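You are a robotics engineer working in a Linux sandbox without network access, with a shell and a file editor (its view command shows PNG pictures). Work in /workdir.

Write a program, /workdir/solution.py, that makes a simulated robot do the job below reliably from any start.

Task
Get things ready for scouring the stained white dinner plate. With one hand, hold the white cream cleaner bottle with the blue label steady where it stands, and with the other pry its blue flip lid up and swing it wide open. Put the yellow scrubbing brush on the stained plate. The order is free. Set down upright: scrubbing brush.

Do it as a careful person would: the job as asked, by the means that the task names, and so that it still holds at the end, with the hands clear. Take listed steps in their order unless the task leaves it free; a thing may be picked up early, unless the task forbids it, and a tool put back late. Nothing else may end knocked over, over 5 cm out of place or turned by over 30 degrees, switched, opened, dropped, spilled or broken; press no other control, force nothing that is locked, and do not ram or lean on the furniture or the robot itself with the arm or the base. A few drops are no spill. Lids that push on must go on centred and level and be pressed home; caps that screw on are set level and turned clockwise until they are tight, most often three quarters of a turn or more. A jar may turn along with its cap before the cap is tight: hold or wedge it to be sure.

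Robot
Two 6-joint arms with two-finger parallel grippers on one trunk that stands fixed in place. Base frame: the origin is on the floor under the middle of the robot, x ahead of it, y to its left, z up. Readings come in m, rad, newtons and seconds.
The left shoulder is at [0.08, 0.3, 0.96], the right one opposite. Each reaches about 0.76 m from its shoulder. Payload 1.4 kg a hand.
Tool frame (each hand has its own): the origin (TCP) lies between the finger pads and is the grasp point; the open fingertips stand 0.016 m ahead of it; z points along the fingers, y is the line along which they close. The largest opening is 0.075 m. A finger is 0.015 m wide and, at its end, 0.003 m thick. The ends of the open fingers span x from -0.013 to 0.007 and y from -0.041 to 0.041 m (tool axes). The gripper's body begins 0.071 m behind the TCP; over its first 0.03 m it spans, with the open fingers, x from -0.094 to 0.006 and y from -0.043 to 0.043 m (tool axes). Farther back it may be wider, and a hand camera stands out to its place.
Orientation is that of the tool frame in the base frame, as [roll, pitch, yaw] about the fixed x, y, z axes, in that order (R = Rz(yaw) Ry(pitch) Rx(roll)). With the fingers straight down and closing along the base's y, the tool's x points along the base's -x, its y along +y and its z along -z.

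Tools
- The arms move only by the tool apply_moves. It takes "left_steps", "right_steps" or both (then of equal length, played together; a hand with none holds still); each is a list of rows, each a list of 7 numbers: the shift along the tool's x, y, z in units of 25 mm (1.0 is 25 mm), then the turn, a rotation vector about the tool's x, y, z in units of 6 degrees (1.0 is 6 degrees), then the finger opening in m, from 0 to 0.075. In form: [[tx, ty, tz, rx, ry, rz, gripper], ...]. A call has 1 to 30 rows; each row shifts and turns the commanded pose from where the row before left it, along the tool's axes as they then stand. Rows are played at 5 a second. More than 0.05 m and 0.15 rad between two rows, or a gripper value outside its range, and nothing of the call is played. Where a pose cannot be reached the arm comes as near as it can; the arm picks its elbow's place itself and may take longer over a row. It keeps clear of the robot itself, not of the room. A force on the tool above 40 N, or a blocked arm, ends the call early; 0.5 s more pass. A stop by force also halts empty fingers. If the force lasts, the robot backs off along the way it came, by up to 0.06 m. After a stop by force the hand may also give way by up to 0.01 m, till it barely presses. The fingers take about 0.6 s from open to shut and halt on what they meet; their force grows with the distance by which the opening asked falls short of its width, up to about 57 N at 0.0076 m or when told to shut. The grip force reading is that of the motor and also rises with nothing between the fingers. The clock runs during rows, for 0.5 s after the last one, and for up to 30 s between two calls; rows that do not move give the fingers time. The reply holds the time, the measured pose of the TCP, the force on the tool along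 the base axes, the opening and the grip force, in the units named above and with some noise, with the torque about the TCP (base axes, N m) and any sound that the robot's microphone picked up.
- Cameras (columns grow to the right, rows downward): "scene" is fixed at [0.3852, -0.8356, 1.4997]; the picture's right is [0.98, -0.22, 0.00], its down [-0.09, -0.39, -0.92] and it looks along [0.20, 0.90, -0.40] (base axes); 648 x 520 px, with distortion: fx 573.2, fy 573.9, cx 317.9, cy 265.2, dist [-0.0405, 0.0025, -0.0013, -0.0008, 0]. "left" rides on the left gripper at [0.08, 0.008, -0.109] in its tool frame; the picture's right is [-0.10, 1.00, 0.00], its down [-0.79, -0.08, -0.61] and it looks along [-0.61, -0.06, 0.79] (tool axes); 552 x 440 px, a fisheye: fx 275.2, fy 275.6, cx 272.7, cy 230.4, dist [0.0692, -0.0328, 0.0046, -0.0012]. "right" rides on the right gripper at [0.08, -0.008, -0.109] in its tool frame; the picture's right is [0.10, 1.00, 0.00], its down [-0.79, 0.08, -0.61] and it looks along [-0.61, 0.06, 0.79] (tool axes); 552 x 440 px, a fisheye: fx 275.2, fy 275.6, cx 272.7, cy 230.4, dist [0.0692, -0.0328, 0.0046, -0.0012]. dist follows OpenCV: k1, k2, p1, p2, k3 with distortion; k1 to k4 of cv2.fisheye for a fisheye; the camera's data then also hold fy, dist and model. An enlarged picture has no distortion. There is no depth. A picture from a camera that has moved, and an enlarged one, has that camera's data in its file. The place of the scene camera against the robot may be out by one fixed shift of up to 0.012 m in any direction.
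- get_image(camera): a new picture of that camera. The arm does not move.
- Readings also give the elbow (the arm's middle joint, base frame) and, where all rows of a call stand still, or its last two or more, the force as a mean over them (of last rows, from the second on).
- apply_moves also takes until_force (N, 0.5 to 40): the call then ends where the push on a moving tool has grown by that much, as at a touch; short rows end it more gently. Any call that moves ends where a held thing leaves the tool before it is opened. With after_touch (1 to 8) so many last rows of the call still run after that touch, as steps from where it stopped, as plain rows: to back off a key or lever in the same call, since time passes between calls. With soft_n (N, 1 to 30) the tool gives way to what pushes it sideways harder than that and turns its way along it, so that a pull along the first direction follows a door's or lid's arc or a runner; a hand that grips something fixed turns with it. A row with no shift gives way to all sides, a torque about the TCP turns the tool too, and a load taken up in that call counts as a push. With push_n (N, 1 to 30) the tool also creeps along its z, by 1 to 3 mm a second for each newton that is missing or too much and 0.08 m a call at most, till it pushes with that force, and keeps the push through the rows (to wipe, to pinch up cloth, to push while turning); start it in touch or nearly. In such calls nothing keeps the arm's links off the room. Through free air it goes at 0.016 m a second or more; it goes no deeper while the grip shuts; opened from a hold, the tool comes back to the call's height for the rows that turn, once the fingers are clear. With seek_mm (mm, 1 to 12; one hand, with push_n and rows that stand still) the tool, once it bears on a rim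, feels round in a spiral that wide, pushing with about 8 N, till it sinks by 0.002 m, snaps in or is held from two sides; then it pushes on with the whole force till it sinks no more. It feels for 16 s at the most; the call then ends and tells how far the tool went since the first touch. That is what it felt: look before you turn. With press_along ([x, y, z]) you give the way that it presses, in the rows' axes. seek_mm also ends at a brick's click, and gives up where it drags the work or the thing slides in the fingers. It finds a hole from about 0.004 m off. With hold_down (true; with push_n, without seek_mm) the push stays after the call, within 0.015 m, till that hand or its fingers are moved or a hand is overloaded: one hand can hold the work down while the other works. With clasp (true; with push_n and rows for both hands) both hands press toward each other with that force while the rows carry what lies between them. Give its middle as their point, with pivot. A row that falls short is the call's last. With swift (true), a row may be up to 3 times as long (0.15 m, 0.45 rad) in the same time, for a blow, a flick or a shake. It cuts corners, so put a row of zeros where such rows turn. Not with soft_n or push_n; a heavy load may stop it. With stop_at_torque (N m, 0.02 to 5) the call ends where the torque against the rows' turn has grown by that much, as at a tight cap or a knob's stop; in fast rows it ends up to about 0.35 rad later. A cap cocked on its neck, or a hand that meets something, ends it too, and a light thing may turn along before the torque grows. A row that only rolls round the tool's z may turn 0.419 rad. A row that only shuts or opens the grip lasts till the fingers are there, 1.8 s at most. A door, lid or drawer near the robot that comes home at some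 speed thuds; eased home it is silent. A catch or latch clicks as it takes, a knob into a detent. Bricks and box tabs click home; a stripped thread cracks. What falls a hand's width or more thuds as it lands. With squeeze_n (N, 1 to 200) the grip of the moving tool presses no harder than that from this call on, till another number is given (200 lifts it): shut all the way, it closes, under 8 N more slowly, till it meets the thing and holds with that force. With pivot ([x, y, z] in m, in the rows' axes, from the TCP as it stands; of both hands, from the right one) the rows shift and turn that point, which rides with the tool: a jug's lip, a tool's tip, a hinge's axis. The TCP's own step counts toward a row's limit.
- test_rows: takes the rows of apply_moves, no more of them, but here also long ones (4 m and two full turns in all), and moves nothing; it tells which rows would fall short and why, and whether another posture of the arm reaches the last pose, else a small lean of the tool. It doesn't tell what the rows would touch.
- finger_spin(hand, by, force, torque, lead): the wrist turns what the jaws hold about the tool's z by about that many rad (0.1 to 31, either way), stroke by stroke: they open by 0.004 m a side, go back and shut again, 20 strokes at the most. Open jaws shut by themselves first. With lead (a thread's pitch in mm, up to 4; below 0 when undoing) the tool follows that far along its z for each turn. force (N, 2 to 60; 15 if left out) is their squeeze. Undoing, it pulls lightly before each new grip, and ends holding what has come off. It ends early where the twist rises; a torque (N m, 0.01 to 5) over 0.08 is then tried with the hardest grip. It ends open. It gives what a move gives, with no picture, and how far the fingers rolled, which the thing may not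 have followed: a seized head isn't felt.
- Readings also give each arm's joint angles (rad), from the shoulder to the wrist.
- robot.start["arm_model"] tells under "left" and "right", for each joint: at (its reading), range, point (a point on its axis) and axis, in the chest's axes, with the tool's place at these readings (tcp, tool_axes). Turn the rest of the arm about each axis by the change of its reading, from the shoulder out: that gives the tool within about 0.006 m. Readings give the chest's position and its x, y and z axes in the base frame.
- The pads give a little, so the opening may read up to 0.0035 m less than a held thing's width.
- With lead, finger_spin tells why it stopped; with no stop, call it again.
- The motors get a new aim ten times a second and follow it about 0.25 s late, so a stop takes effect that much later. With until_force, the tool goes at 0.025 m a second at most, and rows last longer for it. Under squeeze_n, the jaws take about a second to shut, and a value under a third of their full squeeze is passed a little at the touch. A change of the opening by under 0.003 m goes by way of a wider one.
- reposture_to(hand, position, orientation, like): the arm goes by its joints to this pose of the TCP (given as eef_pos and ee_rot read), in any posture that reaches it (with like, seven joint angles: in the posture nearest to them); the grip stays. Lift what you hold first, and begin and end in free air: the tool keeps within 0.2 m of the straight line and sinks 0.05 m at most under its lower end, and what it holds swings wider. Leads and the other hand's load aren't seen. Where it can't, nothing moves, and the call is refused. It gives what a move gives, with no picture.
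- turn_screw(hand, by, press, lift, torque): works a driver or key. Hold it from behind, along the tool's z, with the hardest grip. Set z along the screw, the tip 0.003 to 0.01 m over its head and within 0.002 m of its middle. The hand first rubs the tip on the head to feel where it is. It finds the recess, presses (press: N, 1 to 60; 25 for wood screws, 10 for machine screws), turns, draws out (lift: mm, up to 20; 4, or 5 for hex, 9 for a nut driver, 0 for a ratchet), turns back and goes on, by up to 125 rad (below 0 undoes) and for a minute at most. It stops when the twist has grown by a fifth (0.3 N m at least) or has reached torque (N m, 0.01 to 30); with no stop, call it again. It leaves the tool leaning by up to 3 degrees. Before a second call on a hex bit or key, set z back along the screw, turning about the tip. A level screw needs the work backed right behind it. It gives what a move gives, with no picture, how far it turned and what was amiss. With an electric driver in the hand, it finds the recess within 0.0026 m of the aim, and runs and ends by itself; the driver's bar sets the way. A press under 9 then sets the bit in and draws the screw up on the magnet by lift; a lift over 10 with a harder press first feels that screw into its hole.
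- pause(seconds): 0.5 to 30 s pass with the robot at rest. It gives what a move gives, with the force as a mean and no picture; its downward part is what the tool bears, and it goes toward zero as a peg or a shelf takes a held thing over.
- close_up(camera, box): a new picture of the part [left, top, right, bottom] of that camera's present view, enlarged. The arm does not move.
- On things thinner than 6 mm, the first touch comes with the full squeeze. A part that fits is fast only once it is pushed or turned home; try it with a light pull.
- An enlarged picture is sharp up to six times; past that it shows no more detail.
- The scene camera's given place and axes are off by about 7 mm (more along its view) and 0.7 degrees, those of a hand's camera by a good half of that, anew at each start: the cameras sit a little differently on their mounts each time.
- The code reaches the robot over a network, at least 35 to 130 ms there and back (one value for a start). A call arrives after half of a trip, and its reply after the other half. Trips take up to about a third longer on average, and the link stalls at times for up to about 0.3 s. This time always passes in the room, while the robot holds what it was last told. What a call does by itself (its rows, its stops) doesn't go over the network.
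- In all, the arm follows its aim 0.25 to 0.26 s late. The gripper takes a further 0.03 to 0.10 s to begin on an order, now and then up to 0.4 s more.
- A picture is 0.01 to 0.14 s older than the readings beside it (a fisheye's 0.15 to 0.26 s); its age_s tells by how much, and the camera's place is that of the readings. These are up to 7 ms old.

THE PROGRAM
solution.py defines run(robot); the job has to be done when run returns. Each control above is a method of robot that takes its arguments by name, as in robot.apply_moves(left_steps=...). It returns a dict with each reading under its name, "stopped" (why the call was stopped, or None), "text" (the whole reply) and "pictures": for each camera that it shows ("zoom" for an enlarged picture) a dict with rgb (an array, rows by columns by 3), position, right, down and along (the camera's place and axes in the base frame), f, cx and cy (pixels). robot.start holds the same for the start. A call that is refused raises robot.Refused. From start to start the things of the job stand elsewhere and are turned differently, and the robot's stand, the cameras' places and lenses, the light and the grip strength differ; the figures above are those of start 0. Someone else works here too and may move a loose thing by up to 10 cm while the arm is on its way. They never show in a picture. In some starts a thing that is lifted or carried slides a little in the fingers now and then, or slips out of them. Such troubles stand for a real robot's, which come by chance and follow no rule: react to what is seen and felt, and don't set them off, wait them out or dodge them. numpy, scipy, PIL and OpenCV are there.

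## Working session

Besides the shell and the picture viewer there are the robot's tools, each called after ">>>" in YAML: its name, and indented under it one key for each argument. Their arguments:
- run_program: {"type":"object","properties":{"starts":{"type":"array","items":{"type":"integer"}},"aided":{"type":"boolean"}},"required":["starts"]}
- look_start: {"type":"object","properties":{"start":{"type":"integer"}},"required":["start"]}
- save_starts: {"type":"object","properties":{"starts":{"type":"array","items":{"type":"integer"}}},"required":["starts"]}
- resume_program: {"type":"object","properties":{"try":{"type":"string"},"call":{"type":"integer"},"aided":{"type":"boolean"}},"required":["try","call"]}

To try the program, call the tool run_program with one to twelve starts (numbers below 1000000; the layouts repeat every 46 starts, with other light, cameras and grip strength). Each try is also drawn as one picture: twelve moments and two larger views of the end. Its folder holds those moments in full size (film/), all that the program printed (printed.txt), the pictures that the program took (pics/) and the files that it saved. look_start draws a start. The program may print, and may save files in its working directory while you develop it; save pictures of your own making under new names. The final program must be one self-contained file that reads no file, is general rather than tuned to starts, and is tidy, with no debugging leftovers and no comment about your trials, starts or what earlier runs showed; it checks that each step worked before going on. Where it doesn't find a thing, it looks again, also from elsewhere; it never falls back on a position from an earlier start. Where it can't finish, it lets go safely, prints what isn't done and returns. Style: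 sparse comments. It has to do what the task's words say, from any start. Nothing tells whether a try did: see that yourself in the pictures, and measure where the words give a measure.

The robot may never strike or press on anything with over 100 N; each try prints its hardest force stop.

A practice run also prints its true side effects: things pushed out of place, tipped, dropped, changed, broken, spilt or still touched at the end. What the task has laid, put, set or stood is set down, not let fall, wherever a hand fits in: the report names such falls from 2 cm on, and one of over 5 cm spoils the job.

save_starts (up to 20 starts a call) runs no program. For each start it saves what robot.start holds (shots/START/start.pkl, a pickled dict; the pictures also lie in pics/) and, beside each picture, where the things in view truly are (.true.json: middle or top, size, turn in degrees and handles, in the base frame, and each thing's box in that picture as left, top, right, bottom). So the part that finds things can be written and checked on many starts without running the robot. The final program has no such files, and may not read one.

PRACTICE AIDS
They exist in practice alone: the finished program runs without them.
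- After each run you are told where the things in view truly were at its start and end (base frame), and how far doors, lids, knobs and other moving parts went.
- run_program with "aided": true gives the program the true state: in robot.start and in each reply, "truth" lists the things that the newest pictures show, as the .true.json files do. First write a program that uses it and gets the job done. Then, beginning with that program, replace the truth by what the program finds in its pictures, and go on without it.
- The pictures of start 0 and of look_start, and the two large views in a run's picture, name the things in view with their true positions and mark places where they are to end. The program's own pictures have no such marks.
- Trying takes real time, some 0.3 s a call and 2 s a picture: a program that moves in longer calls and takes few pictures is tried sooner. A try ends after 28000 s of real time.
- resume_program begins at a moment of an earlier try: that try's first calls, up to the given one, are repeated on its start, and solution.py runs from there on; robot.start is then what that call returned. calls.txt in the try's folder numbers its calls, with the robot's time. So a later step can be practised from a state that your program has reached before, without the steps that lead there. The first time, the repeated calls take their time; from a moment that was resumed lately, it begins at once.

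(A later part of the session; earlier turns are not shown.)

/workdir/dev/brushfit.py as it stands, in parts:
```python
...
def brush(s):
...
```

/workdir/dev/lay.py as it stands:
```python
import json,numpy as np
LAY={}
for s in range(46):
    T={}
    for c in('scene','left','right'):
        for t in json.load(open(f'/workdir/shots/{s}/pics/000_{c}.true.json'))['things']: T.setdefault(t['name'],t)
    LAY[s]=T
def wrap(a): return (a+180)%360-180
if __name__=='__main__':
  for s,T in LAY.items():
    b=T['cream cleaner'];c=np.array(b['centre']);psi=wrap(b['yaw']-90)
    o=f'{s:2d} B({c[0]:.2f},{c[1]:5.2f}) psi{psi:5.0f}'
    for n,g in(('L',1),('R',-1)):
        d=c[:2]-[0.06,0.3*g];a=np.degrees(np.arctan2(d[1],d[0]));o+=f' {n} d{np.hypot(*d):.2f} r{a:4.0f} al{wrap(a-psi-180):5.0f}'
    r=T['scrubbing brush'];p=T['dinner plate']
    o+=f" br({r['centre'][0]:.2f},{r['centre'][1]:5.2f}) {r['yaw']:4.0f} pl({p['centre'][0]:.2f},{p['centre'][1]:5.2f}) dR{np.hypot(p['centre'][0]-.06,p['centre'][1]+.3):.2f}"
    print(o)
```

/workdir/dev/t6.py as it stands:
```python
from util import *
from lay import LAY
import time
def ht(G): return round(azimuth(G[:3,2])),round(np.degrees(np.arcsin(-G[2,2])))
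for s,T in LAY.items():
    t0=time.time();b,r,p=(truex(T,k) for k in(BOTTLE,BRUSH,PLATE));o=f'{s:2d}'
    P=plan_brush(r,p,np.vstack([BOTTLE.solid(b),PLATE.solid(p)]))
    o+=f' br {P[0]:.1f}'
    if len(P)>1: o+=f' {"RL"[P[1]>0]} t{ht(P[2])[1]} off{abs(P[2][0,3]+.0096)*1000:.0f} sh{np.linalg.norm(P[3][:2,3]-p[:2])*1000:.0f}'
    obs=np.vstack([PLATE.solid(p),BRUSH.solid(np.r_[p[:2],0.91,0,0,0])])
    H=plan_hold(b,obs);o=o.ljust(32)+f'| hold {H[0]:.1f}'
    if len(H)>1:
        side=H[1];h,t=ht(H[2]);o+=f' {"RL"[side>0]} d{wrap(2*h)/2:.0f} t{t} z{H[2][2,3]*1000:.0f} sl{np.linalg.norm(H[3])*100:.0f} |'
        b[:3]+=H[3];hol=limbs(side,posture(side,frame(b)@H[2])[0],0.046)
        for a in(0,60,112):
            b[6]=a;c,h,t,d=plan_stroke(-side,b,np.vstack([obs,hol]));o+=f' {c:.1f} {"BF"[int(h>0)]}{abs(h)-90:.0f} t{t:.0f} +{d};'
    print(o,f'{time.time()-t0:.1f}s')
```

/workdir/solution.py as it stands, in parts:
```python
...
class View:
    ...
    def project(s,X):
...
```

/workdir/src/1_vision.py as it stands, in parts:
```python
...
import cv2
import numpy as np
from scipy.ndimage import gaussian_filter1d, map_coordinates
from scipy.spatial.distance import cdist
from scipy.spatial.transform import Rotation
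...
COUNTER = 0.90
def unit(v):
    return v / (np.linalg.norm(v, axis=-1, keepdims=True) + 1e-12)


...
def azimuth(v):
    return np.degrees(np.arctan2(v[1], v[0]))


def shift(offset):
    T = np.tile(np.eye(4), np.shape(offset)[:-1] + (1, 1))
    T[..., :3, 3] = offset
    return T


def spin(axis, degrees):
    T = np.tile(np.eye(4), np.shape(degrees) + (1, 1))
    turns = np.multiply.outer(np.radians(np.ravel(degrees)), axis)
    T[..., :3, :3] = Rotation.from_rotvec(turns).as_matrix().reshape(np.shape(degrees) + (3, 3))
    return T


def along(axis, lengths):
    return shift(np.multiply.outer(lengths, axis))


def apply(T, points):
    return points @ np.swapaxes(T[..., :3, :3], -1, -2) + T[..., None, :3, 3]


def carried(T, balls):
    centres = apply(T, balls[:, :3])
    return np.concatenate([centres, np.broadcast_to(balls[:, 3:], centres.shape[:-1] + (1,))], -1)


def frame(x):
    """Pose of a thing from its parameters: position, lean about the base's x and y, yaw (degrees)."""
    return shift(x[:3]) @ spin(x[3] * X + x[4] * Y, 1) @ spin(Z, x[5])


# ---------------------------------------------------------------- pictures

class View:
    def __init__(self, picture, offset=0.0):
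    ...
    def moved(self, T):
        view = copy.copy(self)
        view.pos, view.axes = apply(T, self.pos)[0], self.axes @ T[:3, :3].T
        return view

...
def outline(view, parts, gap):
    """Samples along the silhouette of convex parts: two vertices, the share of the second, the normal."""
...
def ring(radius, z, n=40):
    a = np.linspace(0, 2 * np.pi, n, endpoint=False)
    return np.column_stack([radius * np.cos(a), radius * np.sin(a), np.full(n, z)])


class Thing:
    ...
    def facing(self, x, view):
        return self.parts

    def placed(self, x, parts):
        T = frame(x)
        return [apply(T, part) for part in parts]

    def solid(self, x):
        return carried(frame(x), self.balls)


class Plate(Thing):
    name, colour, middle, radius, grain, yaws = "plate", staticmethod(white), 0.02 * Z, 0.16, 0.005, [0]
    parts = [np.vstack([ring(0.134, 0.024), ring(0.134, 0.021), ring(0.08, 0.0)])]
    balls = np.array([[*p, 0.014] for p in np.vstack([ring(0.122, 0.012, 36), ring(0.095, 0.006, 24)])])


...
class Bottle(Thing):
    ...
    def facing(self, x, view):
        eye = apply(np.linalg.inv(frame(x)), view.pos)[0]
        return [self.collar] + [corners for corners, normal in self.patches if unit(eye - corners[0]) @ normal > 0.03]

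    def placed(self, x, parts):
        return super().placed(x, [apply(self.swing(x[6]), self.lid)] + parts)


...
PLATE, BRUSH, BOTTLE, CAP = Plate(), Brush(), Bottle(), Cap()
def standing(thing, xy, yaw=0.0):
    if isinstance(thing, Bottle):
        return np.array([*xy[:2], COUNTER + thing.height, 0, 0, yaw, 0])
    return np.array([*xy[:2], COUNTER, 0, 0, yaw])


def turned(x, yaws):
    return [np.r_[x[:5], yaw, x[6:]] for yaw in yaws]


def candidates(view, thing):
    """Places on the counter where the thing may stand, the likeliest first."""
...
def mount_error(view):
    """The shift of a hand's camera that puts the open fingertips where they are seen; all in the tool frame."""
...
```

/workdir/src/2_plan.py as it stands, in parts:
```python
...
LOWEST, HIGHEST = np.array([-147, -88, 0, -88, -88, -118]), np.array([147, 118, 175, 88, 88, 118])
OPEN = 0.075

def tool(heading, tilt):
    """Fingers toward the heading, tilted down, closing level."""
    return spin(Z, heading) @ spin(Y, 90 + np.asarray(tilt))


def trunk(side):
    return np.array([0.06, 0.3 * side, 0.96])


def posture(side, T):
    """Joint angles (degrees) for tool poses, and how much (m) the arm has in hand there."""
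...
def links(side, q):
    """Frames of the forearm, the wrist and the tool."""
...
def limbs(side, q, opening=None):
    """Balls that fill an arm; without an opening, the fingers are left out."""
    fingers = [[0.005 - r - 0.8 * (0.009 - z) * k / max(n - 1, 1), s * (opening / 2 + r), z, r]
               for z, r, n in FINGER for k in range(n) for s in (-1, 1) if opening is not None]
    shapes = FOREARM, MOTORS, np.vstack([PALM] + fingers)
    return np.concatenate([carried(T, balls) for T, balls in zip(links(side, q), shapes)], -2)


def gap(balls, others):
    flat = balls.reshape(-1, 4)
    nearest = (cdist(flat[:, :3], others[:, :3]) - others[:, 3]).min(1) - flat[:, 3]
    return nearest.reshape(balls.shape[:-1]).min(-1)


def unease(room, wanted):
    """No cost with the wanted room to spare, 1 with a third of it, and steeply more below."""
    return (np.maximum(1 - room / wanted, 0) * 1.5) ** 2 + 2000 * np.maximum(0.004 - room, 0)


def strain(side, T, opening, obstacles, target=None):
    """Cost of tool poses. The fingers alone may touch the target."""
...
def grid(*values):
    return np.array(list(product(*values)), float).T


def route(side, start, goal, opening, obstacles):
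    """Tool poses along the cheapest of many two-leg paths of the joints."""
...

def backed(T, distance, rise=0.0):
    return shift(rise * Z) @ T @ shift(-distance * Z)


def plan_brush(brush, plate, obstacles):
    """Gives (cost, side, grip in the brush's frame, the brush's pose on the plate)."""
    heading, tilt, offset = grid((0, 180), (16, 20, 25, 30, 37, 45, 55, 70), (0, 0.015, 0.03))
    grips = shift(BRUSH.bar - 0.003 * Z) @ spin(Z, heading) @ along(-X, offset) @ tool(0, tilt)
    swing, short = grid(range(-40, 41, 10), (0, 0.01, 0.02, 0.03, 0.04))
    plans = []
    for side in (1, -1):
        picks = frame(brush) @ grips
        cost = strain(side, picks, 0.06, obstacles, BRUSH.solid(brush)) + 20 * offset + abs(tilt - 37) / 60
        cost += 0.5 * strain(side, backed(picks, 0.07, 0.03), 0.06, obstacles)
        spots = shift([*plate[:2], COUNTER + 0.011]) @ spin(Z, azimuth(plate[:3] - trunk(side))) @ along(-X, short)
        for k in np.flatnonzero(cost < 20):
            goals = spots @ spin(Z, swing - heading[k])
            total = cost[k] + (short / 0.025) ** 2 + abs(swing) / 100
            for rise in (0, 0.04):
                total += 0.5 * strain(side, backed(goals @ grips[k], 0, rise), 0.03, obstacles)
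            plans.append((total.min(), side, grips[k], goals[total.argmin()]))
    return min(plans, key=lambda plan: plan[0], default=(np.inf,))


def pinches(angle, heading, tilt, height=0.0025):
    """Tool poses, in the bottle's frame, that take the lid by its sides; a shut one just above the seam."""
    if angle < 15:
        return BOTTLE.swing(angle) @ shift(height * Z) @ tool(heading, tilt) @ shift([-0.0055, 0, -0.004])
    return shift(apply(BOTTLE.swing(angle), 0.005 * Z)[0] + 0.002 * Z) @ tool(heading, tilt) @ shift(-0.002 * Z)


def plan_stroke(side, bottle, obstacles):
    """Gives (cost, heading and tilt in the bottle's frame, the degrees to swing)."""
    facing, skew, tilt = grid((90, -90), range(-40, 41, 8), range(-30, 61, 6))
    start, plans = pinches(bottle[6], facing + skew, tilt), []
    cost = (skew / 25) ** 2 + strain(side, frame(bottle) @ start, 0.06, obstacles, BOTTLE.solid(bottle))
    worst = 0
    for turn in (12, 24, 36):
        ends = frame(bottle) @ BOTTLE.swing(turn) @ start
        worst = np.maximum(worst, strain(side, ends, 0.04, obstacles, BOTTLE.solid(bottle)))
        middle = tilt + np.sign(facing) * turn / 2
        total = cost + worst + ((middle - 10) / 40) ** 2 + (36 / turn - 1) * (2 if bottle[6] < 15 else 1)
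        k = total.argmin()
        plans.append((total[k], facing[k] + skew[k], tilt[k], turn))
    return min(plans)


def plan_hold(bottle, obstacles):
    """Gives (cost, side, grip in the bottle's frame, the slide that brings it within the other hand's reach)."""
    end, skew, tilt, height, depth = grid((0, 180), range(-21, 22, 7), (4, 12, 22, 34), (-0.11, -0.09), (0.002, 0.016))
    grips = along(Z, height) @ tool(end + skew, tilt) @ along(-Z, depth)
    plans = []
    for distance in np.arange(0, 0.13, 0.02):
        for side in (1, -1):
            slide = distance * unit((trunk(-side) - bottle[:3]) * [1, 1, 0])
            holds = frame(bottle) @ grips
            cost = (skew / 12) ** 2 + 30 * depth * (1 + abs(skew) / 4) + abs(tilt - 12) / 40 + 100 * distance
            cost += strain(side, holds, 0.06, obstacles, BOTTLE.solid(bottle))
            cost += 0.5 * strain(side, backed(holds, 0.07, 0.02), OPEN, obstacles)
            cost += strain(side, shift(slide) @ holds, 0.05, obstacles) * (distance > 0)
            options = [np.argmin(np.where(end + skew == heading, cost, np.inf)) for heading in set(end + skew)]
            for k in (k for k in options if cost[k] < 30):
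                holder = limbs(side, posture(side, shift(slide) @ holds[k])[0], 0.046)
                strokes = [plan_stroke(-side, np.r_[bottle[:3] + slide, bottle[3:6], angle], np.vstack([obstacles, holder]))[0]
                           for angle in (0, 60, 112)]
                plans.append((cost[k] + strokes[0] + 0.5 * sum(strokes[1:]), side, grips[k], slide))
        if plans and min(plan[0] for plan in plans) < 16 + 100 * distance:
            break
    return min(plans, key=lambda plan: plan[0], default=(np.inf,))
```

```bash
cd /workdir; sed -i 's/    return points @ np.swapaxes/    return np.atleast_2d(points) @ np.swapaxes/' src/1_vision.py; python dev/t6.py
```

```text
 0 br 0.7 R t25 off15 sh10      | hold 1.8 R d7 t4 z-90 sl0 | 0.6 F0 t12 +36; 0.2 F-8 t0 +36; 0.7 F-8 t0 +36; 0.5s
 1 br 2.9 R t20 off30 sh20      | hold 3.4 R d7 t12 z-90 sl0 | 1.8 B0 t36 +36; 1.0 B0 t36 +36; 1.3 B-8 t30 +36; 0.5s
 2 br 10.4 R t16 off0 sh40      | hold 1.0 R d0 t4 z-90 sl0 | 0.4 B0 t36 +36; 0.1 B0 t30 +36; 0.4 B0 t30 +36; 0.4s
 3 br 10.1 L t16 off30 sh40     | hold 3.5 R d7 t12 z-90 sl0 | 1.8 B0 t36 +36; 1.0 B0 t30 +36; 1.3 B-8 t30 +36; 0.4s
 4 br 0.9 R t25 off30 sh0       | hold 5.2 R d7 t12 z-90 sl0 | 3.2 B-8 t18 +36; 1.5 B-8 t18 +36; 1.6 B-8 t18 +36; 0.4s
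 5 br 5.0 R t20 off30 sh40      | hold 0.9 R d0 t4 z-90 sl0 | 0.4 B0 t36 +36; 0.1 B0 t30 +36; 0.4 B0 t30 +36; 0.5s
 6 br 1.1 R t25 off30 sh10      | hold 7.1 L d-14 t12 z-90 sl0 | 3.9 B8 t6 +36; 1.9 B8 t6 +36; 1.3 B8 t6 +36; 0.4s
 7 br 204.1 L t16 off30 sh40    | hold 12.4 L d-14 t12 z-90 sl2 | 3.7 F16 t-24 +24; 3.9 F8 t-18 +12; 6.2 F0 t-12 +12; 0.3s
 8 br 0.3 R t30 off0 sh0        | hold 7.5 L d-7 t12 z-90 sl0 | 3.3 F24 t-24 +36; 2.8 F16 t-18 +24; 4.5 F8 t-12 +12; 0.2s
 9 br 0.1 R t37 off0 sh0        | hold 2.2 R d-7 t4 z-90 sl0 | 0.9 F-8 t6 +36; 0.3 F-8 t0 +36; 0.5 F-8 t0 +36; 0.3s
10 br inf                       | hold 4.7 R d-7 t4 z-90 sl0 | 2.6 B-16 t18 +36; 1.2 B-16 t18 +36; 1.5 B-8 t12 +24; 0.3s
11 br 2.8 R t20 off30 sh20      | hold 1.0 R d0 t4 z-90 sl0 | 0.4 B0 t36 +36; 0.1 B0 t30 +36; 0.4 B0 t30 +36; 0.5s
12 br 5.0 R t20 off30 sh40      | hold 5.9 R d-14 t4 z-89 sl0 | 0.3 B8 t30 +36; 0.1 B0 t30 +36; 0.3 B0 t36 +36; 0.2s
13 br 4.1 L t20 off30 sh30      | hold 2.0 R d-7 t4 z-90 sl0 | 0.8 F-8 t12 +36; 0.3 F-8 t0 +36; 0.4 F-8 t6 +36; 0.3s
14 br 3.1 R t20 off0 sh30       | hold 3.5 R d7 t4 z-90 sl0 | 1.6 F0 t-12 +36; 0.8 F0 t-6 +24; 1.5 F0 t-6 +24; 0.3s
15 br 1.1 R t25 off30 sh10      | hold 2.3 R d7 t12 z-110 sl0 | 0.8 B0 t24 +36; 0.1 B0 t24 +36; 0.1 B0 t24 +36; 0.4s
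16 br inf                       | hold 3.6 L d-7 t12 z-90 sl0 | 2.0 B0 t30 +36; 1.0 B0 t30 +36; 1.3 B8 t30 +36; 0.4s
17 br 7.0 R t25 off0 sh20       | hold 5.1 L d-7 t12 z-90 sl0 | 2.4 F16 t-12 +36; 1.7 F8 t-12 +36; 2.7 F8 t-6 +24; 0.3s
18 br 3.0 R t20 off30 sh20      | hold 1.3 R d7 t4 z-90 sl0 | 0.4 B0 t36 +36; 0.0 B0 t30 +36; 0.2 B0 t24 +36; 0.5s
19 br 2.0 R t25 off30 sh20      | hold 3.5 R d0 t12 z-90 sl0 | 1.9 B0 t42 +36; 1.3 B-8 t30 +36; 1.7 B-8 t36 +36; 0.5s
20 br 373.8 L t16 off30 sh40    | hold 3.0 L d-14 t12 z-110 sl0 | 0.9 B-8 t18 +36; 0.1 B0 t18 +36; 0.1 B0 t18 +36; 0.4s
21 br 9.4 R t16 off30 sh40      | hold 4.7 L d-7 t12 z-90 sl0 | 2.8 B-8 t12 +36; 1.3 B0 t12 +36; 1.4 B0 t18 +36; 0.4s
22 br 5.1 R t20 off30 sh40      | hold 3.4 R d7 t12 z-90 sl0 | 1.8 B0 t36 +36; 1.0 B0 t36 +36; 1.3 B-8 t30 +36; 0.5s
23 br 3.3 R t20 off15 sh20      | hold 1.8 R d0 t4 z-89 sl0 | 0.4 F-8 t0 +36; 0.1 F0 t0 +36; 0.2 F0 t0 +36; 0.4s
24 br 3.6 R t20 off30 sh30      | hold 3.4 R d7 t12 z-90 sl0 | 1.8 B0 t36 +36; 1.0 B0 t36 +36; 1.3 B-8 t30 +36; 0.4s
25 br inf                       | hold 13.9 R d-21 t4 z-109 sl0 | 0.0 B0 t30 +36; 0.0 B0 t30 +36; 0.0 B0 t30 +36; 0.1s
26 br 362.7 L t16 off30 sh40    | hold 3.6 R d7 t12 z-90 sl0 | 2.0 B0 t30 +36; 1.0 B0 t30 +36; 1.3 B-8 t30 +36; 0.4s
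27 br 9.7 R t16 off30 sh40      | hold 20.3 L d0 t12 z-90 sl12 | 4.0 F32 t-24 +36; 3.6 F16 t-18 +24; 4.9 F16 t-12 +12; 0.4s
28 br 3.7 R t20 off30 sh30      | hold 3.9 R d0 t12 z-90 sl0 | 2.1 F-8 t6 +36; 1.4 F-16 t-6 +36; 2.2 F-16 t-6 +36; 0.3s
29 br 0.0 R t37 off0 sh0        | hold 6.5 L d-7 t12 z-90 sl0 | 3.4 F8 t-6 +24; 2.0 F8 t-12 +24; 3.3 F8 t-12 +24; 0.4s
30 br 0.8 R t25 off15 sh10      | hold 5.0 R d-14 t12 z-110 sl0 | 1.6 B-16 t30 +36; 1.3 B-16 t24 +24; 1.6 B-24 t30 +36; 0.4s
31 br 0.9 R t25 off30 sh0       | hold 1.0 R d0 t4 z-90 sl0 | 0.4 B0 t36 +36; 0.1 B0 t30 +36; 0.4 B0 t30 +36; 0.3s
32 br 1.7 R t25 off15 sh10      | hold 3.5 L d-7 t12 z-90 sl0 | 1.9 B0 t36 +36; 1.0 B0 t30 +36; 1.3 B8 t30 +36; 0.4s
33 br 20.7 L t16 off30 sh40     | hold 16.4 L d-14 t12 z-90 sl6 | 3.7 F16 t-24 +24; 3.9 F8 t-18 +12; 6.2 F0 t-12 +12; 0.5s
34 br inf                       | hold 7.6 L d-7 t12 z-90 sl0 | 3.7 F16 t-18 +24; 2.5 F8 t-18 +24; 4.1 F8 t-6 +12; 0.3s
35 br 382.2 L t16 off30 sh40    | hold 13.8 R d21 t12 z-90 sl0 | 7.6 B-16 t0 +24; 3.1 B-24 t0 +24; 2.4 B-24 t0 +24; 0.3s
36 br 3.4 R t20 off30 sh30      | hold 0.9 R d0 t4 z-90 sl0 | 0.4 B0 t36 +36; 0.1 B0 t30 +36; 0.4 B0 t30 +36; 0.4s
37 br inf                       | hold 3.7 R d7 t12 z-90 sl0 | 2.0 B-8 t30 +36; 1.1 B0 t24 +36; 1.3 B-8 t30 +36; 0.4s
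38 br 4.8 R t20 off30 sh40      | hold 27.9 L d-21 t12 z-90 sl12 | 6.1 F8 t-30 +24; 4.2 F0 t-18 +12; 8.5 F-8 t-6 +12; 0.7s
39 br 1.8 R t25 off30 sh20      | hold 3.4 R d7 t12 z-90 sl0 | 1.8 B0 t36 +36; 1.0 B0 t36 +36; 1.3 B-8 t30 +36; 0.5s
40 br 0.9 R t30 off30 sh0       | hold 15.8 L d-7 t12 z-90 sl6 | 3.6 F24 t-30 +36; 4.0 F16 t-18 +12; 7.2 F16 t-12 +12; 0.3s
41 br inf                       | hold 3.7 R d7 t12 z-90 sl0 | 2.0 B-8 t30 +36; 1.1 B0 t24 +36; 1.3 B-8 t30 +36; 0.4s
42 br 0.2 R t30 off0 sh0        | hold 3.9 L d-7 t4 z-90 sl0 | 1.6 F16 t-24 +36; 1.0 F8 t-12 +24; 2.1 F-8 t-6 +24; 0.3s
43 br 1.3 R t25 off30 sh10      | hold 2.9 R d7 t4 z-90 sl0 | 1.2 B-16 t24 +36; 0.7 B-8 t12 +24; 1.0 B-16 t18 +24; 0.3s
44 br inf                       | hold 3.9 R d0 t12 z-90 sl0 | 2.0 F-8 t6 +36; 1.4 F-16 t-6 +36; 2.2 F-16 t-6 +36; 0.4s
45 br 4.7 R t20 off30 sh40      | hold 4.2 L d-7 t12 z-90 sl0 | 2.4 B-8 t18 +36; 1.2 B-8 t18 +36; 1.3 B8 t24 +36; 0.4s
```

```bash
cd /workdir; python - <<'EOF'
s=open('src/1_vision.py').read()
s=s.replace("ring(0.134, 0.024), ring(0.134, 0.021)","ring(0.135, 0.024), ring(0.135, 0.021)")
s=s.replace('''

# ---------------------------------------------------------------- pictures''','''

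def parameters(T):
    lean = np.degrees(np.cross(Z, T[:3, 2]))
    return np.r_[T[:3, 3], lean[:2], azimuth((spin(lean, -1) @ T)[:3, 0])]


# ---------------------------------------------------------------- pictures''')
s=s.replace("import numpy as np\n","import numpy as np\nfrom numpy.linalg import inv, norm\n").replace("np.linalg.norm","norm").replace("np.linalg.inv","inv")
open('src/1_vision.py','w').write(s)
s=open('src/2_plan.py').read().replace("np.linalg.norm","norm")
a=s.index("def backed");b=s.index("def pinches")
s=s[:a]+'''def backed(T, distance, rise=0.0):
    """The pose drawn back along the fingers, but never downward."""
    return shift(rise * Z - distance * unit(np.minimum(T[..., :3, 2], [1, 1, 0]))) @ T


def plan_carry(brush, spots, extra, obstacles):
    """Gives (cost, side, grip in the brush's frame, the spot to set it on)."""
    heading, tilt, offset = grid((0, 180), (16, 20, 25, 30, 37, 45, 55, 68, 82), (0, 0.016, 0.032))
    grips = shift(BRUSH.bar - 0.003 * Z) @ spin(Z, heading) @ along(-X, offset) @ tool(0, tilt)
    picks, plans = frame(brush) @ grips, [(np.inf,)]
    for side in (1, -1):
        cost = strain(side, picks, 0.06, obstacles, BRUSH.solid(brush)) + 20 * offset + abs(tilt - 37) / 60
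        cost += 0.5 * strain(side, backed(picks, STANDOFF, 0.02), 0.06, obstacles)
        for k in np.flatnonzero(cost < 20):
            drops = spots @ grips[k]
            total = cost[k] + extra + sum(0.5 * strain(side, backed(drops, 0, rise), 0.03, obstacles) for rise in (0, 0.04))
            plans.append((total.min(), side, grips[k], spots[total.argmin()]))
    return min(plans, key=lambda plan: plan[0])


def plan_brush(brush, plate, obstacles):
    """The carry to the plate or, where no grip suits both ends, to a spot that turns the brush toward it."""
    side = 1 if norm(plate[:3] - trunk(1)) < norm(plate[:3] - trunk(-1)) else -1
    swing, end, short = grid(range(-30, 31, 10), (0, 180), (0, 0.01, 0.02, 0.03, 0.04))
    goals = shift([*plate[:2], COUNTER + 0.011]) @ spin(Z, azimuth(plate[:3] - trunk(side)))
    goals, extra = goals @ along(-X, short) @ spin(Z, swing + end), (short / 0.025) ** 2 + abs(swing) / 100
    best = plan_carry(brush, goals, extra, obstacles)
    for distance, swing, end in product((0.42, 0.5), (-35, 0, 35), (0, 180)) if best[0] > 6 else ():
        for bearing in azimuth(brush[:3] - trunk(side)) + np.array([0, -15, 15]):
            xy = trunk(side) + distance * spin(Z, bearing)[:3, 0]
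            spot = standing(BRUSH, xy, bearing + swing + end)
            cost = 3 + 10 * norm(xy[:2] - brush[:2]) + unease(gap(BRUSH.solid(spot), obstacles), 0.05)
            cost += unease(xy[0] - min(brush[0], 0.52) + 0.03, 0.03)
            if cost < min(best[0], 10):
                first = plan_carry(brush, frame(spot)[None], cost, obstacles)
                if first[0] < best[0]:
                    total = first[0] + plan_carry(spot, goals, extra, obstacles)[0]
                    best = min(best, (total, *first[1:]), key=lambda plan: plan[0])
    return best


'''+s[b:]
s=s.replace("OPEN = 0.075","OPEN, STANDOFF = 0.075, 0.09").replace("backed(holds, 0.07, 0.02)","backed(holds, STANDOFF, 0.02)")
s=s.replace('''    worst = 0
''','''    cost += 0.3 * strain(side, backed(frame(bottle) @ start, STANDOFF, 0.02), 0.06, obstacles)
    worst = 0
''')
open('src/2_plan.py','w').write(s)
s=open('dev/t6.py').read()
s=s.replace("    obs=np.vstack([PLATE","    if len(P)>1 and P[3][2,3]<0.905: o+=f' via {parameters(P[3])[[0,1,5]].round(2)} from {r[[0,1,5]].round(2)}'\n    if 'b' in sys.argv: print(o,f'{time.time()-t0:.1f}s') if P[0]>4 else 0;continue\n    obs=np.vstack([PLATE")
open('dev/t6.py','w').write(s)
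EOF
python dev/t6.py b
```

```text
 2 br 6.9 L t25 off0 sh289 via [  0.54  -0.15 -17.2 ] from [  0.55  -0.14 -46.  ] 0.1s
 5 br 4.9 R t20 off32 sh40 0.0s
 7 br 6.9 L t37 off0 sh296 via [ 0.51 -0.08 -9.3 ] from [ 5.6e-01 -6.0e-02 -6.2e+01] 0.1s
10 br inf 0.0s
12 br 4.8 R t20 off32 sh40 0.0s
13 br 7.9 L t30 off0 sh269 via [  0.53  -0.12 -13.91] from [  0.52   0.04 -24.  ] 0.1s
14 br 6.3 R t20 off0 sh30 0.2s
16 br inf 0.0s
17 br 4.4 L t25 off0 sh255 via [  0.53  -0.14 -16.03] from [  0.54  -0.14 -45.  ] 0.1s
20 br 8.2 L t37 off0 sh388 via [ 4.7000e-01 -2.0000e-02  1.7962e+02] from [ 4.70e-01 -2.00e-02  1.01e+02] 0.2s
21 br 9.3 R t16 off32 sh40 0.2s
22 br 5.0 R t20 off32 sh40 0.0s
23 br 5.6 R t20 off0 sh30 0.0s
25 br inf 0.0s
26 br 9.1 L t25 off32 sh285 via [ 5.4000e-01 -1.5000e-01  1.6266e+02] from [  0.55  -0.14 103.  ] 0.1s
27 br 10.6 R t16 off32 sh30 0.1s
33 br 6.8 L t25 off0 sh225 via [ 5.3000e-01 -1.4000e-01  1.6405e+02] from [  0.51  -0.15 130.  ] 0.2s
34 br inf 0.0s
35 br 5.3 L t25 off16 sh301 via [  0.47  -0.23 -25.88] from [  0.49  -0.23 -72.  ] 0.2s
37 br inf 0.0s
38 br 6.4 R t37 off0 sh254 via [ 5.0000e-01  6.0000e-02 -1.7309e+02] from [ 4.80e-01  8.00e-02 -1.24e+02] 0.2s
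41 br inf 0.0s
44 br inf 0.0s
45 br 4.6 R t20 off32 sh40 0.0s
```

```bash
cd /workdir; python - <<'EOF'
s=open('src/2_plan.py').read()
a=s.index("def plan_carry");b=s.index("def pinches")
s=s[:a]+'''def plan_carry(brush, spots, extra, obstacles):
    """Gives (cost, side, grip in the brush's frame, the spot to set it on)."""
    end, roll, tilt, offset = grid((0, 180), range(-36, 37, 12), (16, 20, 25, 30, 37, 45, 55, 68), (0, 0.016, 0.032))
    grips = shift(BRUSH.bar - 0.003 * Z) @ spin(Z, end) @ along(-X, offset) @ spin(X, roll) @ tool(0, tilt)
    picks, plans = frame(brush) @ grips, [(np.inf,)]
    for side in (1, -1):
        cost = 20 * offset + abs(tilt - 37) / 60 + (roll / 20) ** 2
        cost += strain(side, picks, 0.06, obstacles[side], BRUSH.solid(brush))
        cost += 0.5 * strain(side, backed(picks, STANDOFF, 0.02), 0.06, obstacles[side])
        for k in np.flatnonzero(cost < min(20, cost.min() + 8)):
            drops = [backed(spots @ grips[k], 0, rise) for rise in (0, 0.04)]
            total = cost[k] + extra + 0.5 * sum(strain(side, drop, 0.03, obstacles[side]) for drop in drops)
            plans.append((total.min(), side, grips[k], spots[total.argmin()]))
    return min(plans, key=lambda plan: plan[0])


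def plan_brush(brush, plate, obstacles):
    """The carry to the plate or, where no grip suits both ends, to a spot that turns the brush toward it."""
    side = 1 if norm(plate[:3] - trunk(1)) < norm(plate[:3] - trunk(-1)) else -1
    swing, end, short = grid(range(-30, 31, 10), (0, 180), (0, 0.01, 0.02, 0.03, 0.04))
    goals = shift([*plate[:2], COUNTER + 0.011]) @ spin(Z, azimuth(plate[:3] - trunk(side)))
    goals, extra = goals @ along(-X, short) @ spin(Z, swing + end), (short / 0.025) ** 2 + abs(swing) / 100
    best = plan_carry(brush, goals, extra, obstacles)
    if best[0] < 8:
        return best
    spots = [standing(BRUSH, brush[:2] + [dx, dy], brush[5] + turn)
             for dx, dy, turn in product((0, -0.06), (0, -0.07, 0.07), range(-90, 91, 30)) if turn and brush[0] + dx > 0.44]
    extras = [3 + 10 * norm(spot[:2] - brush[:2]) + unease(gap(BRUSH.solid(spot), obstacles[side]), 0.05)
              + plan_carry(spot, goals[swing == 0], extra[swing == 0], obstacles)[0] for spot in spots]
    if spots:
        best = min(best, plan_carry(brush, np.stack([frame(spot) for spot in spots]), np.array(extras), obstacles), key=lambda plan: plan[0])
    return best


'''+s[b:]
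open('src/2_plan.py','w').write(s)
s=open('dev/t6.py').read()
s=s.replace("P=plan_brush(r,p,np.vstack([BOTTLE.solid(b),PLATE.solid(p)]))","P=plan_brush(r,p,{g:np.vstack([BOTTLE.solid(b),PLATE.solid(p),limbs(-g,posture(-g,shift([.27,-.3*g,1.15])@tool(25*g,48))[0],OPEN)]) for g in(1,-1)})").replace(" t{ht(P[2])[1]} off"," t{ht(P[2])[1]} roll{np.degrees(np.arcsin(P[2][2,1])):.0f} off")
s=s.replace("import time","import time;np.set_printoptions(suppress=True)")
open('dev/t6.py','w').write(s)
EOF
python dev/t6.py b
```

```text
 2 br 4.1 R t18 roll24 off32 sh20 0.1s
 3 br 7.2 L t18 roll-24 off32 sh40 0.1s
 5 br 4.9 R t20 roll0 off32 sh40 0.1s
 7 br 6.5 L t30 roll0 off0 sh246 via [ 0.56 -0.06 -2.  ] from [  0.56  -0.06 -62.  ] 3.2s
10 br 6.6 R t24 roll-36 off32 sh30 0.0s
12 br 4.8 R t20 roll0 off32 sh40 0.1s
16 br 7.2 R t58 roll24 off0 sh276 via [ 0.5  -0.13 -6.  ] from [  0.56  -0.13 -66.  ] 3.4s
20 br 4.8 R t23 roll-24 off32 sh30 0.1s
21 br 6.1 R t15 roll-24 off32 sh30 0.1s
22 br 5.0 R t20 roll0 off32 sh40 0.1s
25 br 5.5 R t16 roll-36 off32 sh20 0.0s
26 br 8.1 L t24 roll12 off0 sh344 via [ 0.49 -0.07 73.  ] from [  0.55  -0.14 103.  ] 3.1s
27 br 5.9 R t15 roll-24 off32 sh30 0.1s
35 br 4.4 L t25 roll0 off0 sh287 via [  0.49  -0.23 -42.  ] from [  0.49  -0.23 -72.  ] 2.0s
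37 br 7.3 R t58 roll-24 off0 sh262 via [ 0.53 -0.3  28.  ] from [ 0.59 -0.3  88.  ] 3.0s
38 br 6.2 R t15 roll24 off32 sh30 0.1s
41 br 9.9 R t35 roll-36 off0 sh260 via [ 0.55 -0.19 36.  ] from [ 0.61 -0.19 96.  ] 2.6s
45 br 4.4 R t20 roll12 off32 sh30 0.1s
```

```bash
cd /workdir; python - <<'EOF'
s=open('src/2_plan.py').read()
s=s.replace("shift(BRUSH.bar - 0.003 * Z) @ spin(Z, end) @ along(-X, offset) @ spin(X, roll) @ tool(0, tilt)","shift(BRUSH.bar) @ spin(Z, end) @ along(-X, offset) @ spin(X, roll) @ shift(-0.004 * Z) @ tool(0, tilt)")
s=s.replace("def plan_hold(bottle, obstacles):","def plan_hold(bottle, obstacles):")
s=s.replace('''def backed(''','''def reachable(side, T):
    return shift(max(0.003 - posture(side, T)[1], 0) * unit(trunk(side) - T[:3, 3])) @ T


def difference(a, b):
    """Shift and turn (degrees) from pose a to pose b, in a's axes."""
    d = inv(a) @ b
    return d[:3, 3], np.degrees(Rotation.from_matrix(d[:3, :3]).as_rotvec())


def backed(''')
open('src/2_plan.py','w').write(s)
EOF
cat > src/3_robot.py <<'EOF'


# ---------------------------------------------------------------- the robot

class Trouble(Exception):
    """A step did not work."""


class Camera:
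    def __init__(self, robot, name):
        self.robot, self.name, self.lens, self.error = robot, name, None, np.zeros(3)

    def view(self, pose, point=None, radius=None):
        """The whole picture, or an enlarged one round a point. The pose is that of what carries the camera."""
        error = pose[:3, :3] @ self.error
        if point is None or self.lens is None:
            view = View(self.robot.get_image(camera=self.name)["pictures"][self.name], error)
            self.lens = view.moved(inv(pose))
            if point is None:
                return view
        box = self.lens.moved(pose).box(point, radius)
        return View(self.robot.close_up(camera=self.name, box=box)["pictures"]["zoom"], error)


class Arm:
    def __init__(self, robot, side):
        self.robot, self.side, self.name = robot, side, "left" if side > 0 else "right"
        self.camera = Camera(robot, self.name)
        self.rest = shift([0.27, 0.3 * side, 1.15]) @ tool(-25 * side, 48)
        self.aside = shift([0.22, 0.52 * side, 1.28]) @ tool(60 * side, -15)
        self.read(robot.start)
        self.aim, self.jaw = self.pose, min(self.opening, OPEN)

    def read(self, reply):
        self.pose = shift(reply[self.name + "_eef_pos"])
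        self.pose[:3, :3] = Rotation.from_euler("xyz", reply[self.name + "_ee_rot"]).as_matrix()
        self.opening = reply[self.name + "_opening"]

    def view(self, point=None, radius=None):
        return self.camera.view(self.pose, point, radius)

    def solid(self):
        return limbs(self.side, posture(self.side, self.pose)[0], self.opening)

    def play(self, rows, **options):
        for k in range(0, len(rows), 30):
            reply = self.robot.apply_moves(**{self.name + "_steps": rows[k:k + 30]}, **options)
            self.read(reply)
            if reply["stopped"]:
                self.aim = self.pose
                raise Trouble(f"the {self.name} hand was stopped: {reply['stopped']}")
            if any("out of reach" in key for key in reply):
                self.aim = self.pose
                return

    def move(self, *poses, step=0.012, turn=4.0):
        rows = []
        for goal in (reachable(self.side, T) for T in poses):
            offset, rotation = difference(self.aim, goal)
            n = int(max(norm(offset) / step, norm(rotation) / turn)) + 1
            rows += [[*(offset / n @ spin(rotation, k / n)[:3, :3] / 0.025), *(rotation / n / 6), self.jaw] for k in range(n)]
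            self.aim = goal
        self.play(np.array(rows).tolist())

    def jaws(self, opening, squeeze=200):
        self.jaw = opening
        self.play([[0, 0, 0, 0, 0, 0, opening]] * 3, squeeze_n=squeeze)

    def settle(self, goal):
        """Goes there and shakes off the joints' friction."""
        for _ in range(3):
            goal = reachable(self.side, goal)
            q = posture(self.side, goal)[0]
            sway = np.outer([1, -0.9, 0.75, -0.6, 0.45, -0.3, 0.15, 0, 0], [0.8, 0.8, -1.1, 1.4, -1.8, 2.2])
            self.move(goal)
            self.move(*links(self.side, q + sway)[2], step=0.04, turn=8)
            self.aim = self.pose
            offset, rotation = difference(self.pose, goal)
            if norm(offset) < 0.002 and norm(rotation) < 1.5:
                return

    def travel(self, goal, obstacles):
        self.move(*route(self.side, self.aim, reachable(self.side, goal), self.opening, obstacles), step=0.035, turn=8)

    def lower(self):
        """Goes down till what the hand holds bears on something."""
        for _ in range(14):
            before = self.pose[2, 3]
            self.move(shift(-0.01 * Z) @ self.aim, step=0.005)
            if before - self.pose[2, 3] < 0.005 and self.pose[2, 3] - self.aim[2, 3] > 0.012:
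                break
        self.move(shift((self.pose[2, 3] - self.aim[2, 3] - 0.003) * Z) @ self.aim)

    def prepare(self):
        """Rises clear of the counter and checks its camera against its own fingertips."""
        x, y, z = self.pose[:3, 3]
        self.jaw = OPEN
        self.move(shift([min(x, 0.27), y, max(z, 0.93)]) @ tool(0, 80), shift([0.26, y, max(z, 1.05)]) @ tool(0, 65),
                  self.rest, shift([0.27, 0.38 * self.side, 1.25]) @ tool(15 * self.side, 10), step=0.035, turn=8)
        for pose in (self.aside, self.aside @ spin(Y, -20), self.aside @ spin(X, 25 * self.side)):
            self.move(pose, pose, pose, step=0.035, turn=8)
            error = mount_error(self.view(apply(self.pose, 0.01 * Z)[0], 0.05).moved(inv(self.pose)))
            if error is not None:
                self.camera.error = error
                break
        self.move(self.rest, step=0.035, turn=8)


class Job:
    def __init__(self, robot):
        self.arms = {side: Arm(robot, side) for side in (1, -1)}
        self.scene = Camera(robot, "scene")
        self.known, self.away = {}, []

    def obstacles(self, side=None, but=None):
        things = [thing.solid(x) for thing, x in self.known.items() if thing is not but]
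        return np.vstack(things + ([self.arms[-side].solid()] if side else []))

    def find(self, thing, camera, pose, wide):
        best = 0.0, None
        for x in candidates(wide, thing):
            view = camera.view(pose, x[:3] + thing.middle, thing.radius + 0.03)
            spread = [0.1, 0.1, 0.012, 1, 1, 10, 1] if camera is self.scene else [0.1, 0.1, 0.03, 4, 4, 10, 1]
            best = max(best, locate(view, thing, turned(x, thing.yaws), 0.04, spread), key=lambda item: item[0])
            if best[0] > 0.68:
                break
        return best

    def survey(self):
        wide = self.scene.view(np.eye(4))
        for thing in (PLATE, BRUSH, BOTTLE):
            quality, x = self.find(thing, self.scene, np.eye(4), wide)
            if quality < 0.45:
                raise Trouble(f"the {thing.name} is not to be seen")
            self.sink = x[2] - standing(thing, x)[2]
            self.known[thing] = np.r_[standing(thing, x, x[5])[:6], x[6:]]

    def sight(self, arm, thing, x, radius):
        """The thing's parameters as this hand sees them."""
        view = arm.view(apply(frame(x), thing.middle)[0], thing.radius + radius / 2)
        spread = [radius / 2] * 3 + ([4, 4, 5, 1] if radius > 0.03 else [1.5, 1.5, 2, 1])
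        quality, seen = locate(view, thing, [x], radius, spread)
        if quality < 0.4:
            raise Trouble(f"the {arm.name} hand does not see the {thing.name} where it was")
        return seen

    def approach(self, arm, thing, x, grip, obstacles):
        self.away.append(arm)
        arm.travel(backed(frame(x) @ grip, STANDOFF, 0.02), obstacles)
        x = self.sight(arm, thing, x, 0.06)
        for distance in (0.07, 0.035):
            arm.settle(backed(frame(x) @ grip, distance))
            x = self.sight(arm, thing, x, 0.015)
        arm.settle(frame(x) @ grip)
        return x

    def withdraw(self):
        while self.away:
            arm = self.away.pop()
            arm.jaws(max(arm.jaw, 0.06))
            arm.move(backed(arm.aim, 0.05), backed(arm.aim, STANDOFF, 0.02))
            arm.travel(arm.rest, self.obstacles(arm.side))

    def place_brush(self):
        brush, plate = self.known[BRUSH], self.known[PLATE]
        plan = plan_brush(brush, plate, {side: self.obstacles(side, BRUSH) for side in self.arms})
        if plan[0] > 40:
            raise Trouble("the brush or the plate is out of reach")
        _, side, grip, goal = plan
        arm = self.arms[side]
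        arm.jaws(0.06)
        seen = self.approach(arm, BRUSH, brush, grip, self.obstacles(side))
        arm.jaws(0)
        if not 0.018 < arm.opening < 0.034:
            raise Trouble("the fingers missed the brush's handle")
        try:
            start, end = arm.aim, frame(seen) @ inv(frame(brush))
            end = shift(seen[:3] - brush[:3]) @ goal @ grip
            path = links(side, np.linspace(*posture(side, backed(np.stack([start, end]), 0, 0.045))[0], 8))[2]
            path[:, 2, 3] = np.linspace(start[2, 3] + 0.048, end[2, 3] + 0.037, 8)
            arm.move(*path, step=0.02)
            arm.settle(arm.aim)
            x = parameters(arm.pose @ inv(grip))
            view = self.scene.view(np.eye(4), x[:3] + BRUSH.middle, 0.17)
            quality, x = locate(view, BRUSH, [x], 0.05, [0.02, 0.02, 0.02, 5, 5, 6])
        finally:
            arm.lower()
            self.known[BRUSH] = parameters(arm.pose @ inv(grip))

    def open_lid(self):
        bottle = self.known[BOTTLE]
        plan = plan_hold(bottle, self.obstacles(but=BOTTLE))
        if plan[0] > 60:
            raise Trouble("the bottle is out of reach of one hand")
        _, side, grip, slide = plan
        holder, opener = self.arms[side], self.arms[-side]
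        holder.jaws(OPEN)
        seen = self.approach(holder, BOTTLE, bottle, grip, self.obstacles(side))
        seen = self.sight(holder, BOTTLE, seen, 0.01)
        holder.settle(frame(seen) @ grip)
        holder.jaws(0, 40)
        if not 0.04 < holder.opening < 0.058:
            raise Trouble("the fingers missed the bottle")
        holder.move(shift(-0.015 * Z) @ holder.aim)
        held = carried(inv(frame(seen)), holder.solid())

        def stroke(x):
            return plan_stroke(-side, x, np.vstack([self.obstacles(but=BOTTLE), carried(frame(x), held)]))

        _, heading, tilt, turn = stroke(bottle)
        opener.jaws(0.06)
        x = self.approach(opener, BOTTLE, bottle, pinches(bottle[6], heading, tilt), self.obstacles(-side))
        for _ in range(8):
            pinch = pinches(x[6], heading, tilt)
            for _ in range(3):
                x = self.sight_lid(opener, x)
                pinch = pinches(x[6], heading, tilt)
                if x[6] > 140:
                    return
                if norm(difference(opener.pose, frame(x) @ pinch)[0]) < (0.0015 if x[6] < 15 else 0.003):
                    break
                opener.settle(frame(x) @ pinch)
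            opener.jaws(0, 200 if x[6] < 15 else 20)
            turn = min(turn, 146 - x[6])
            start = inv(frame(x)) @ opener.aim
            opener.move(*(frame(x) @ BOTTLE.swing(np.linspace(0, turn, 13)[1:]) @ start))
            opener.jaws(0.06)
            x[6] += turn
            x = self.sight_lid(opener, x)
            if x[6] > 140:
                return
            _, heading, tilt, turn = stroke(x)
            opener.move(*(shift((frame(x) @ pinches(x[6], heading, tilt))[:3, 3] - opener.aim[:3, 3]) @ opener.aim)[None])
            opener.settle(frame(x) @ pinches(x[6], heading, tilt))

    def sight_lid(self, arm, x):
        view = arm.view(apply(frame(x), CAP.middle)[0], 0.055)
        quality, seen = locate(view, CAP, [np.r_[x[:6], angle] for angle in range(0, 151, 10)], 0.012, [0.008] * 3 + [1.5, 1.5, 2, 10])
        if quality < 0.4:
            raise Trouble(f"the {arm.name} hand does not see the lid")
        return seen


def run(robot):
    job = Job(robot)
    for arm in job.arms.values():
        arm.prepare()
    for step in (job.place_brush, job.open_lid):
        try:
            job.survey()
            step()
        except Trouble as trouble:
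            print(trouble)
        job.withdraw()
EOF
cat > dev/hook.py <<'EOF'


import pickle as _pk, time as _tm
_S=dict(truth={},n=0,calls=0,log=open('dbg.txt','w'))
def _say(*a): print(*a,file=_S['log'],flush=True)
def _tx(thing):
    T=_S['truth']
    if thing.name=='bottle':
        t=T.get('cream cleaner');l=T.get('cream cleaner flip lid',{})
        return None if t is None else np.array([*t['centre'][:2],t['centre'][2]+0.1025,t['tilt'],0,t['yaw'],l.get('now',0)])
    t=T.get('scrubbing brush' if thing.name=='brush' else 'dinner plate')
    return None if t is None else np.array([*t['centre'][:2],t['foot_top_z'][0],t['tilt'],0,t['yaw']])
def _f(x): return '-' if x is None else '[%.0f %.0f %.0f|%.1f %.1f %.1f'%(*x[:3]*1000,*x[3:6])+('|%.0f]'%x[6] if len(x)>6 else ']')
_locate=locate
def locate(view,thing,guesses,radius,spread):
    q,x=_locate(view,thing,guesses,radius,spread);_S['n']+=1
    im=view.rgb.astype(np.uint8).copy();parts=thing.placed(x,thing.facing(x,view));i,j,sh,n=outline(view,parts,5);P=np.vstack(parts)
    for u in view.project(P[i]*(1-sh)+P[j]*sh): cv2.circle(im,(int(u[0]*16),int(u[1]*16)),20,(255,0,0),-1,cv2.LINE_AA,4)
    cv2.imwrite('fit%02d.jpg'%_S['n'],im[...,::-1])
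    v=copy.copy(view);v.rgb=v.rgb.round().astype(np.uint8)
    _pk.dump((v.__dict__,type(thing).__name__,guesses,radius,spread,q,x,_tx(thing)),open('fit%02d.pkl'%_S['n'],'wb'))
    _say('fit%02d c%d'%(_S['n'],_S['calls']),type(thing).__name__,'q%.2f'%q,_f(x),'true',_f(_tx(thing)))
    return q,x
class _Spy:
    def __init__(s,r): s._r=r;s.start=r.start;s.Refused=r.Refused
    def __getattr__(s,k):
        def f(**a):
            r=getattr(s._r,k)(**a);_S['calls']+=1
            for t in r.get('truth',[]): _S['truth'][t['name']]=t
            if r.get('stopped') or any('reach' in n for n in r) or 'sound' in r['text'].lower(): _say('c%d'%_S['calls'],k,r['stopped'],[l[:150] for l in r['text'].split('\n') if 'reach' in l or 'sound' in l.lower()])
            return r
        return f
def _wrap(cls,name,fn):
    old=getattr(cls,name)
    def new(s,*a,**k):
        c=_S['calls'];out=old(s,*a,**k);fn(s,c,a,out);return out
    setattr(cls,name,new)
def _err(s,T): o,r=difference(T,s.pose);return f'{(o*1000).round(1)} {r.round(1)}'
_wrap(Arm,'settle',lambda s,c,a,o:_say('  settle',s.name,(_S['calls']-c)//2,_err(s,a[0])) if _S['calls']-c>2 or _VERBOSE else 0)
_wrap(Arm,'jaws',lambda s,c,a,o:_say('  c%d jaws'%_S['calls'],s.name,a,s.opening,_err(s,s.aim)) if a[0]==0 or _VERBOSE else 0)
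_wrap(Arm,'lower',lambda s,c,a,o:_say('  lower',_S['calls']-c,_err(s,s.aim),s.opening))
_wrap(Arm,'prepare',lambda s,c,a,o:_say('  mount',s.name,(s.camera.error*1000).round(1)))
def _ht(G): return 'h%.0f t%.0f r%.0f'%(azimuth(G[:3,2]),np.degrees(np.arcsin(-G[2,2])),np.degrees(np.arcsin(G[2,1])))
_pb,_ph=plan_brush,plan_hold
def plan_brush(*a):
    p=_pb(*a);_say('plan brush %.1f'%p[0],*((p[1],_ht(p[2]),_f(parameters(p[3]))) if len(p)>1 else ()));return p
def plan_hold(*a):
    p=_ph(*a);_say('plan hold %.1f'%p[0],*((p[1],_ht(p[2]),p[3].round(2)) if len(p)>1 else ()));return p
_run=run
def run(robot):
    _run(_Spy(robot))
EOF
cat > dev/build.sh <<'EOF'
cd /workdir; cat src/[0-9]*.py > solution.py
if [ "$1" != final ]; then cat dev/hook.py >> solution.py; echo "_VERBOSE=${1:-0}" >> solution.py; [ -n "$2" ] && cat $2 >> solution.py; fi; python -c "import ast;ast.parse(open('solution.py').read())"
EOF
bash dev/build.sh 1
```

```text
(no output)
```

>>> run_program:
  starts: [0]
  aided: true

```text
start 0: the program ran to its end; ended at 79 s after 50 calls; force stops 0; side effects: none; picture: runs/027_start0/film.png
truly, at the start (base frame, m): cream cleaner middle [0.458, 0.198, 1.003], turned -83.0 degrees; cream cleaner flip lid middle [0.458, 0.198, 1.11], turned to -0.0 degrees (shut 0.0, open 150.0); scrubbing brush middle [0.485, -0.124, 0.942], turned 72.0 degrees; dinner plate middle [0.725, -0.1, 0.912], turned 107.0 degrees; dishwasher power button middle [0.395, 0.28, 0.771], slid to -0.0 (shut 0.0, open 0.002); dishwasher program dial middle [0.386, 0.22, 0.777], turned to 0.0 degrees (shut 0.0, open 240.0); dishwasher start button middle [0.395, -0.06, 0.771], slid to -0.0 (shut 0.0, open 0.002); middle cupboard drawer middle [0.606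, -0.386, 0.771], slid to 0.0 (shut 0.0, open 0.473); teaspoon middle [0.65, -0.55, 0.907], turned -90.0 degrees
truly, at the end (base frame, m): cream cleaner middle [0.458, 0.198, 1.003], turned -83.0 degrees; cream cleaner flip lid middle [0.458, 0.198, 1.11], turned to -0.0 degrees (shut 0.0, open 150.0); scrubbing brush middle [0.496, -0.132, 0.942], turned 72.0 degrees; dinner plate middle [0.725, -0.1, 0.912], turned 107.0 degrees; dishwasher program dial middle [0.386, 0.22, 0.777], turned to 0.0 degrees (shut 0.0, open 240.0)
truly, parts that move: cream cleaner flip lid turns from 0 (shut) to 150 (open) degrees: -0 at the start, -0 to -0 on the way, -0 at the end; dishwasher power button slides from 0 (shut) to 2 (open) mm: -0 at the start, -0 to -0 on the way, -0 at the end; dishwasher program dial turns from 0 (shut) to 240 (open) degrees: 0 at the start, 0 to 0 on the way, 0 at the end; dishwasher start button slides from 0 (shut) to 2 (open) mm: -0 at the start, -0 to -0 on the way, -0 at the end; middle cupboard drawer slides from 0 (shut) to 473 (open) mm: 0 at the start, 0 to 0 on the way, 0 at the end
the right hand was stopped: stopped in row 12 (right hand): the held thing left the tool; the commanded pose is now the measured one
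the right hand does not see the bottle where it was
```

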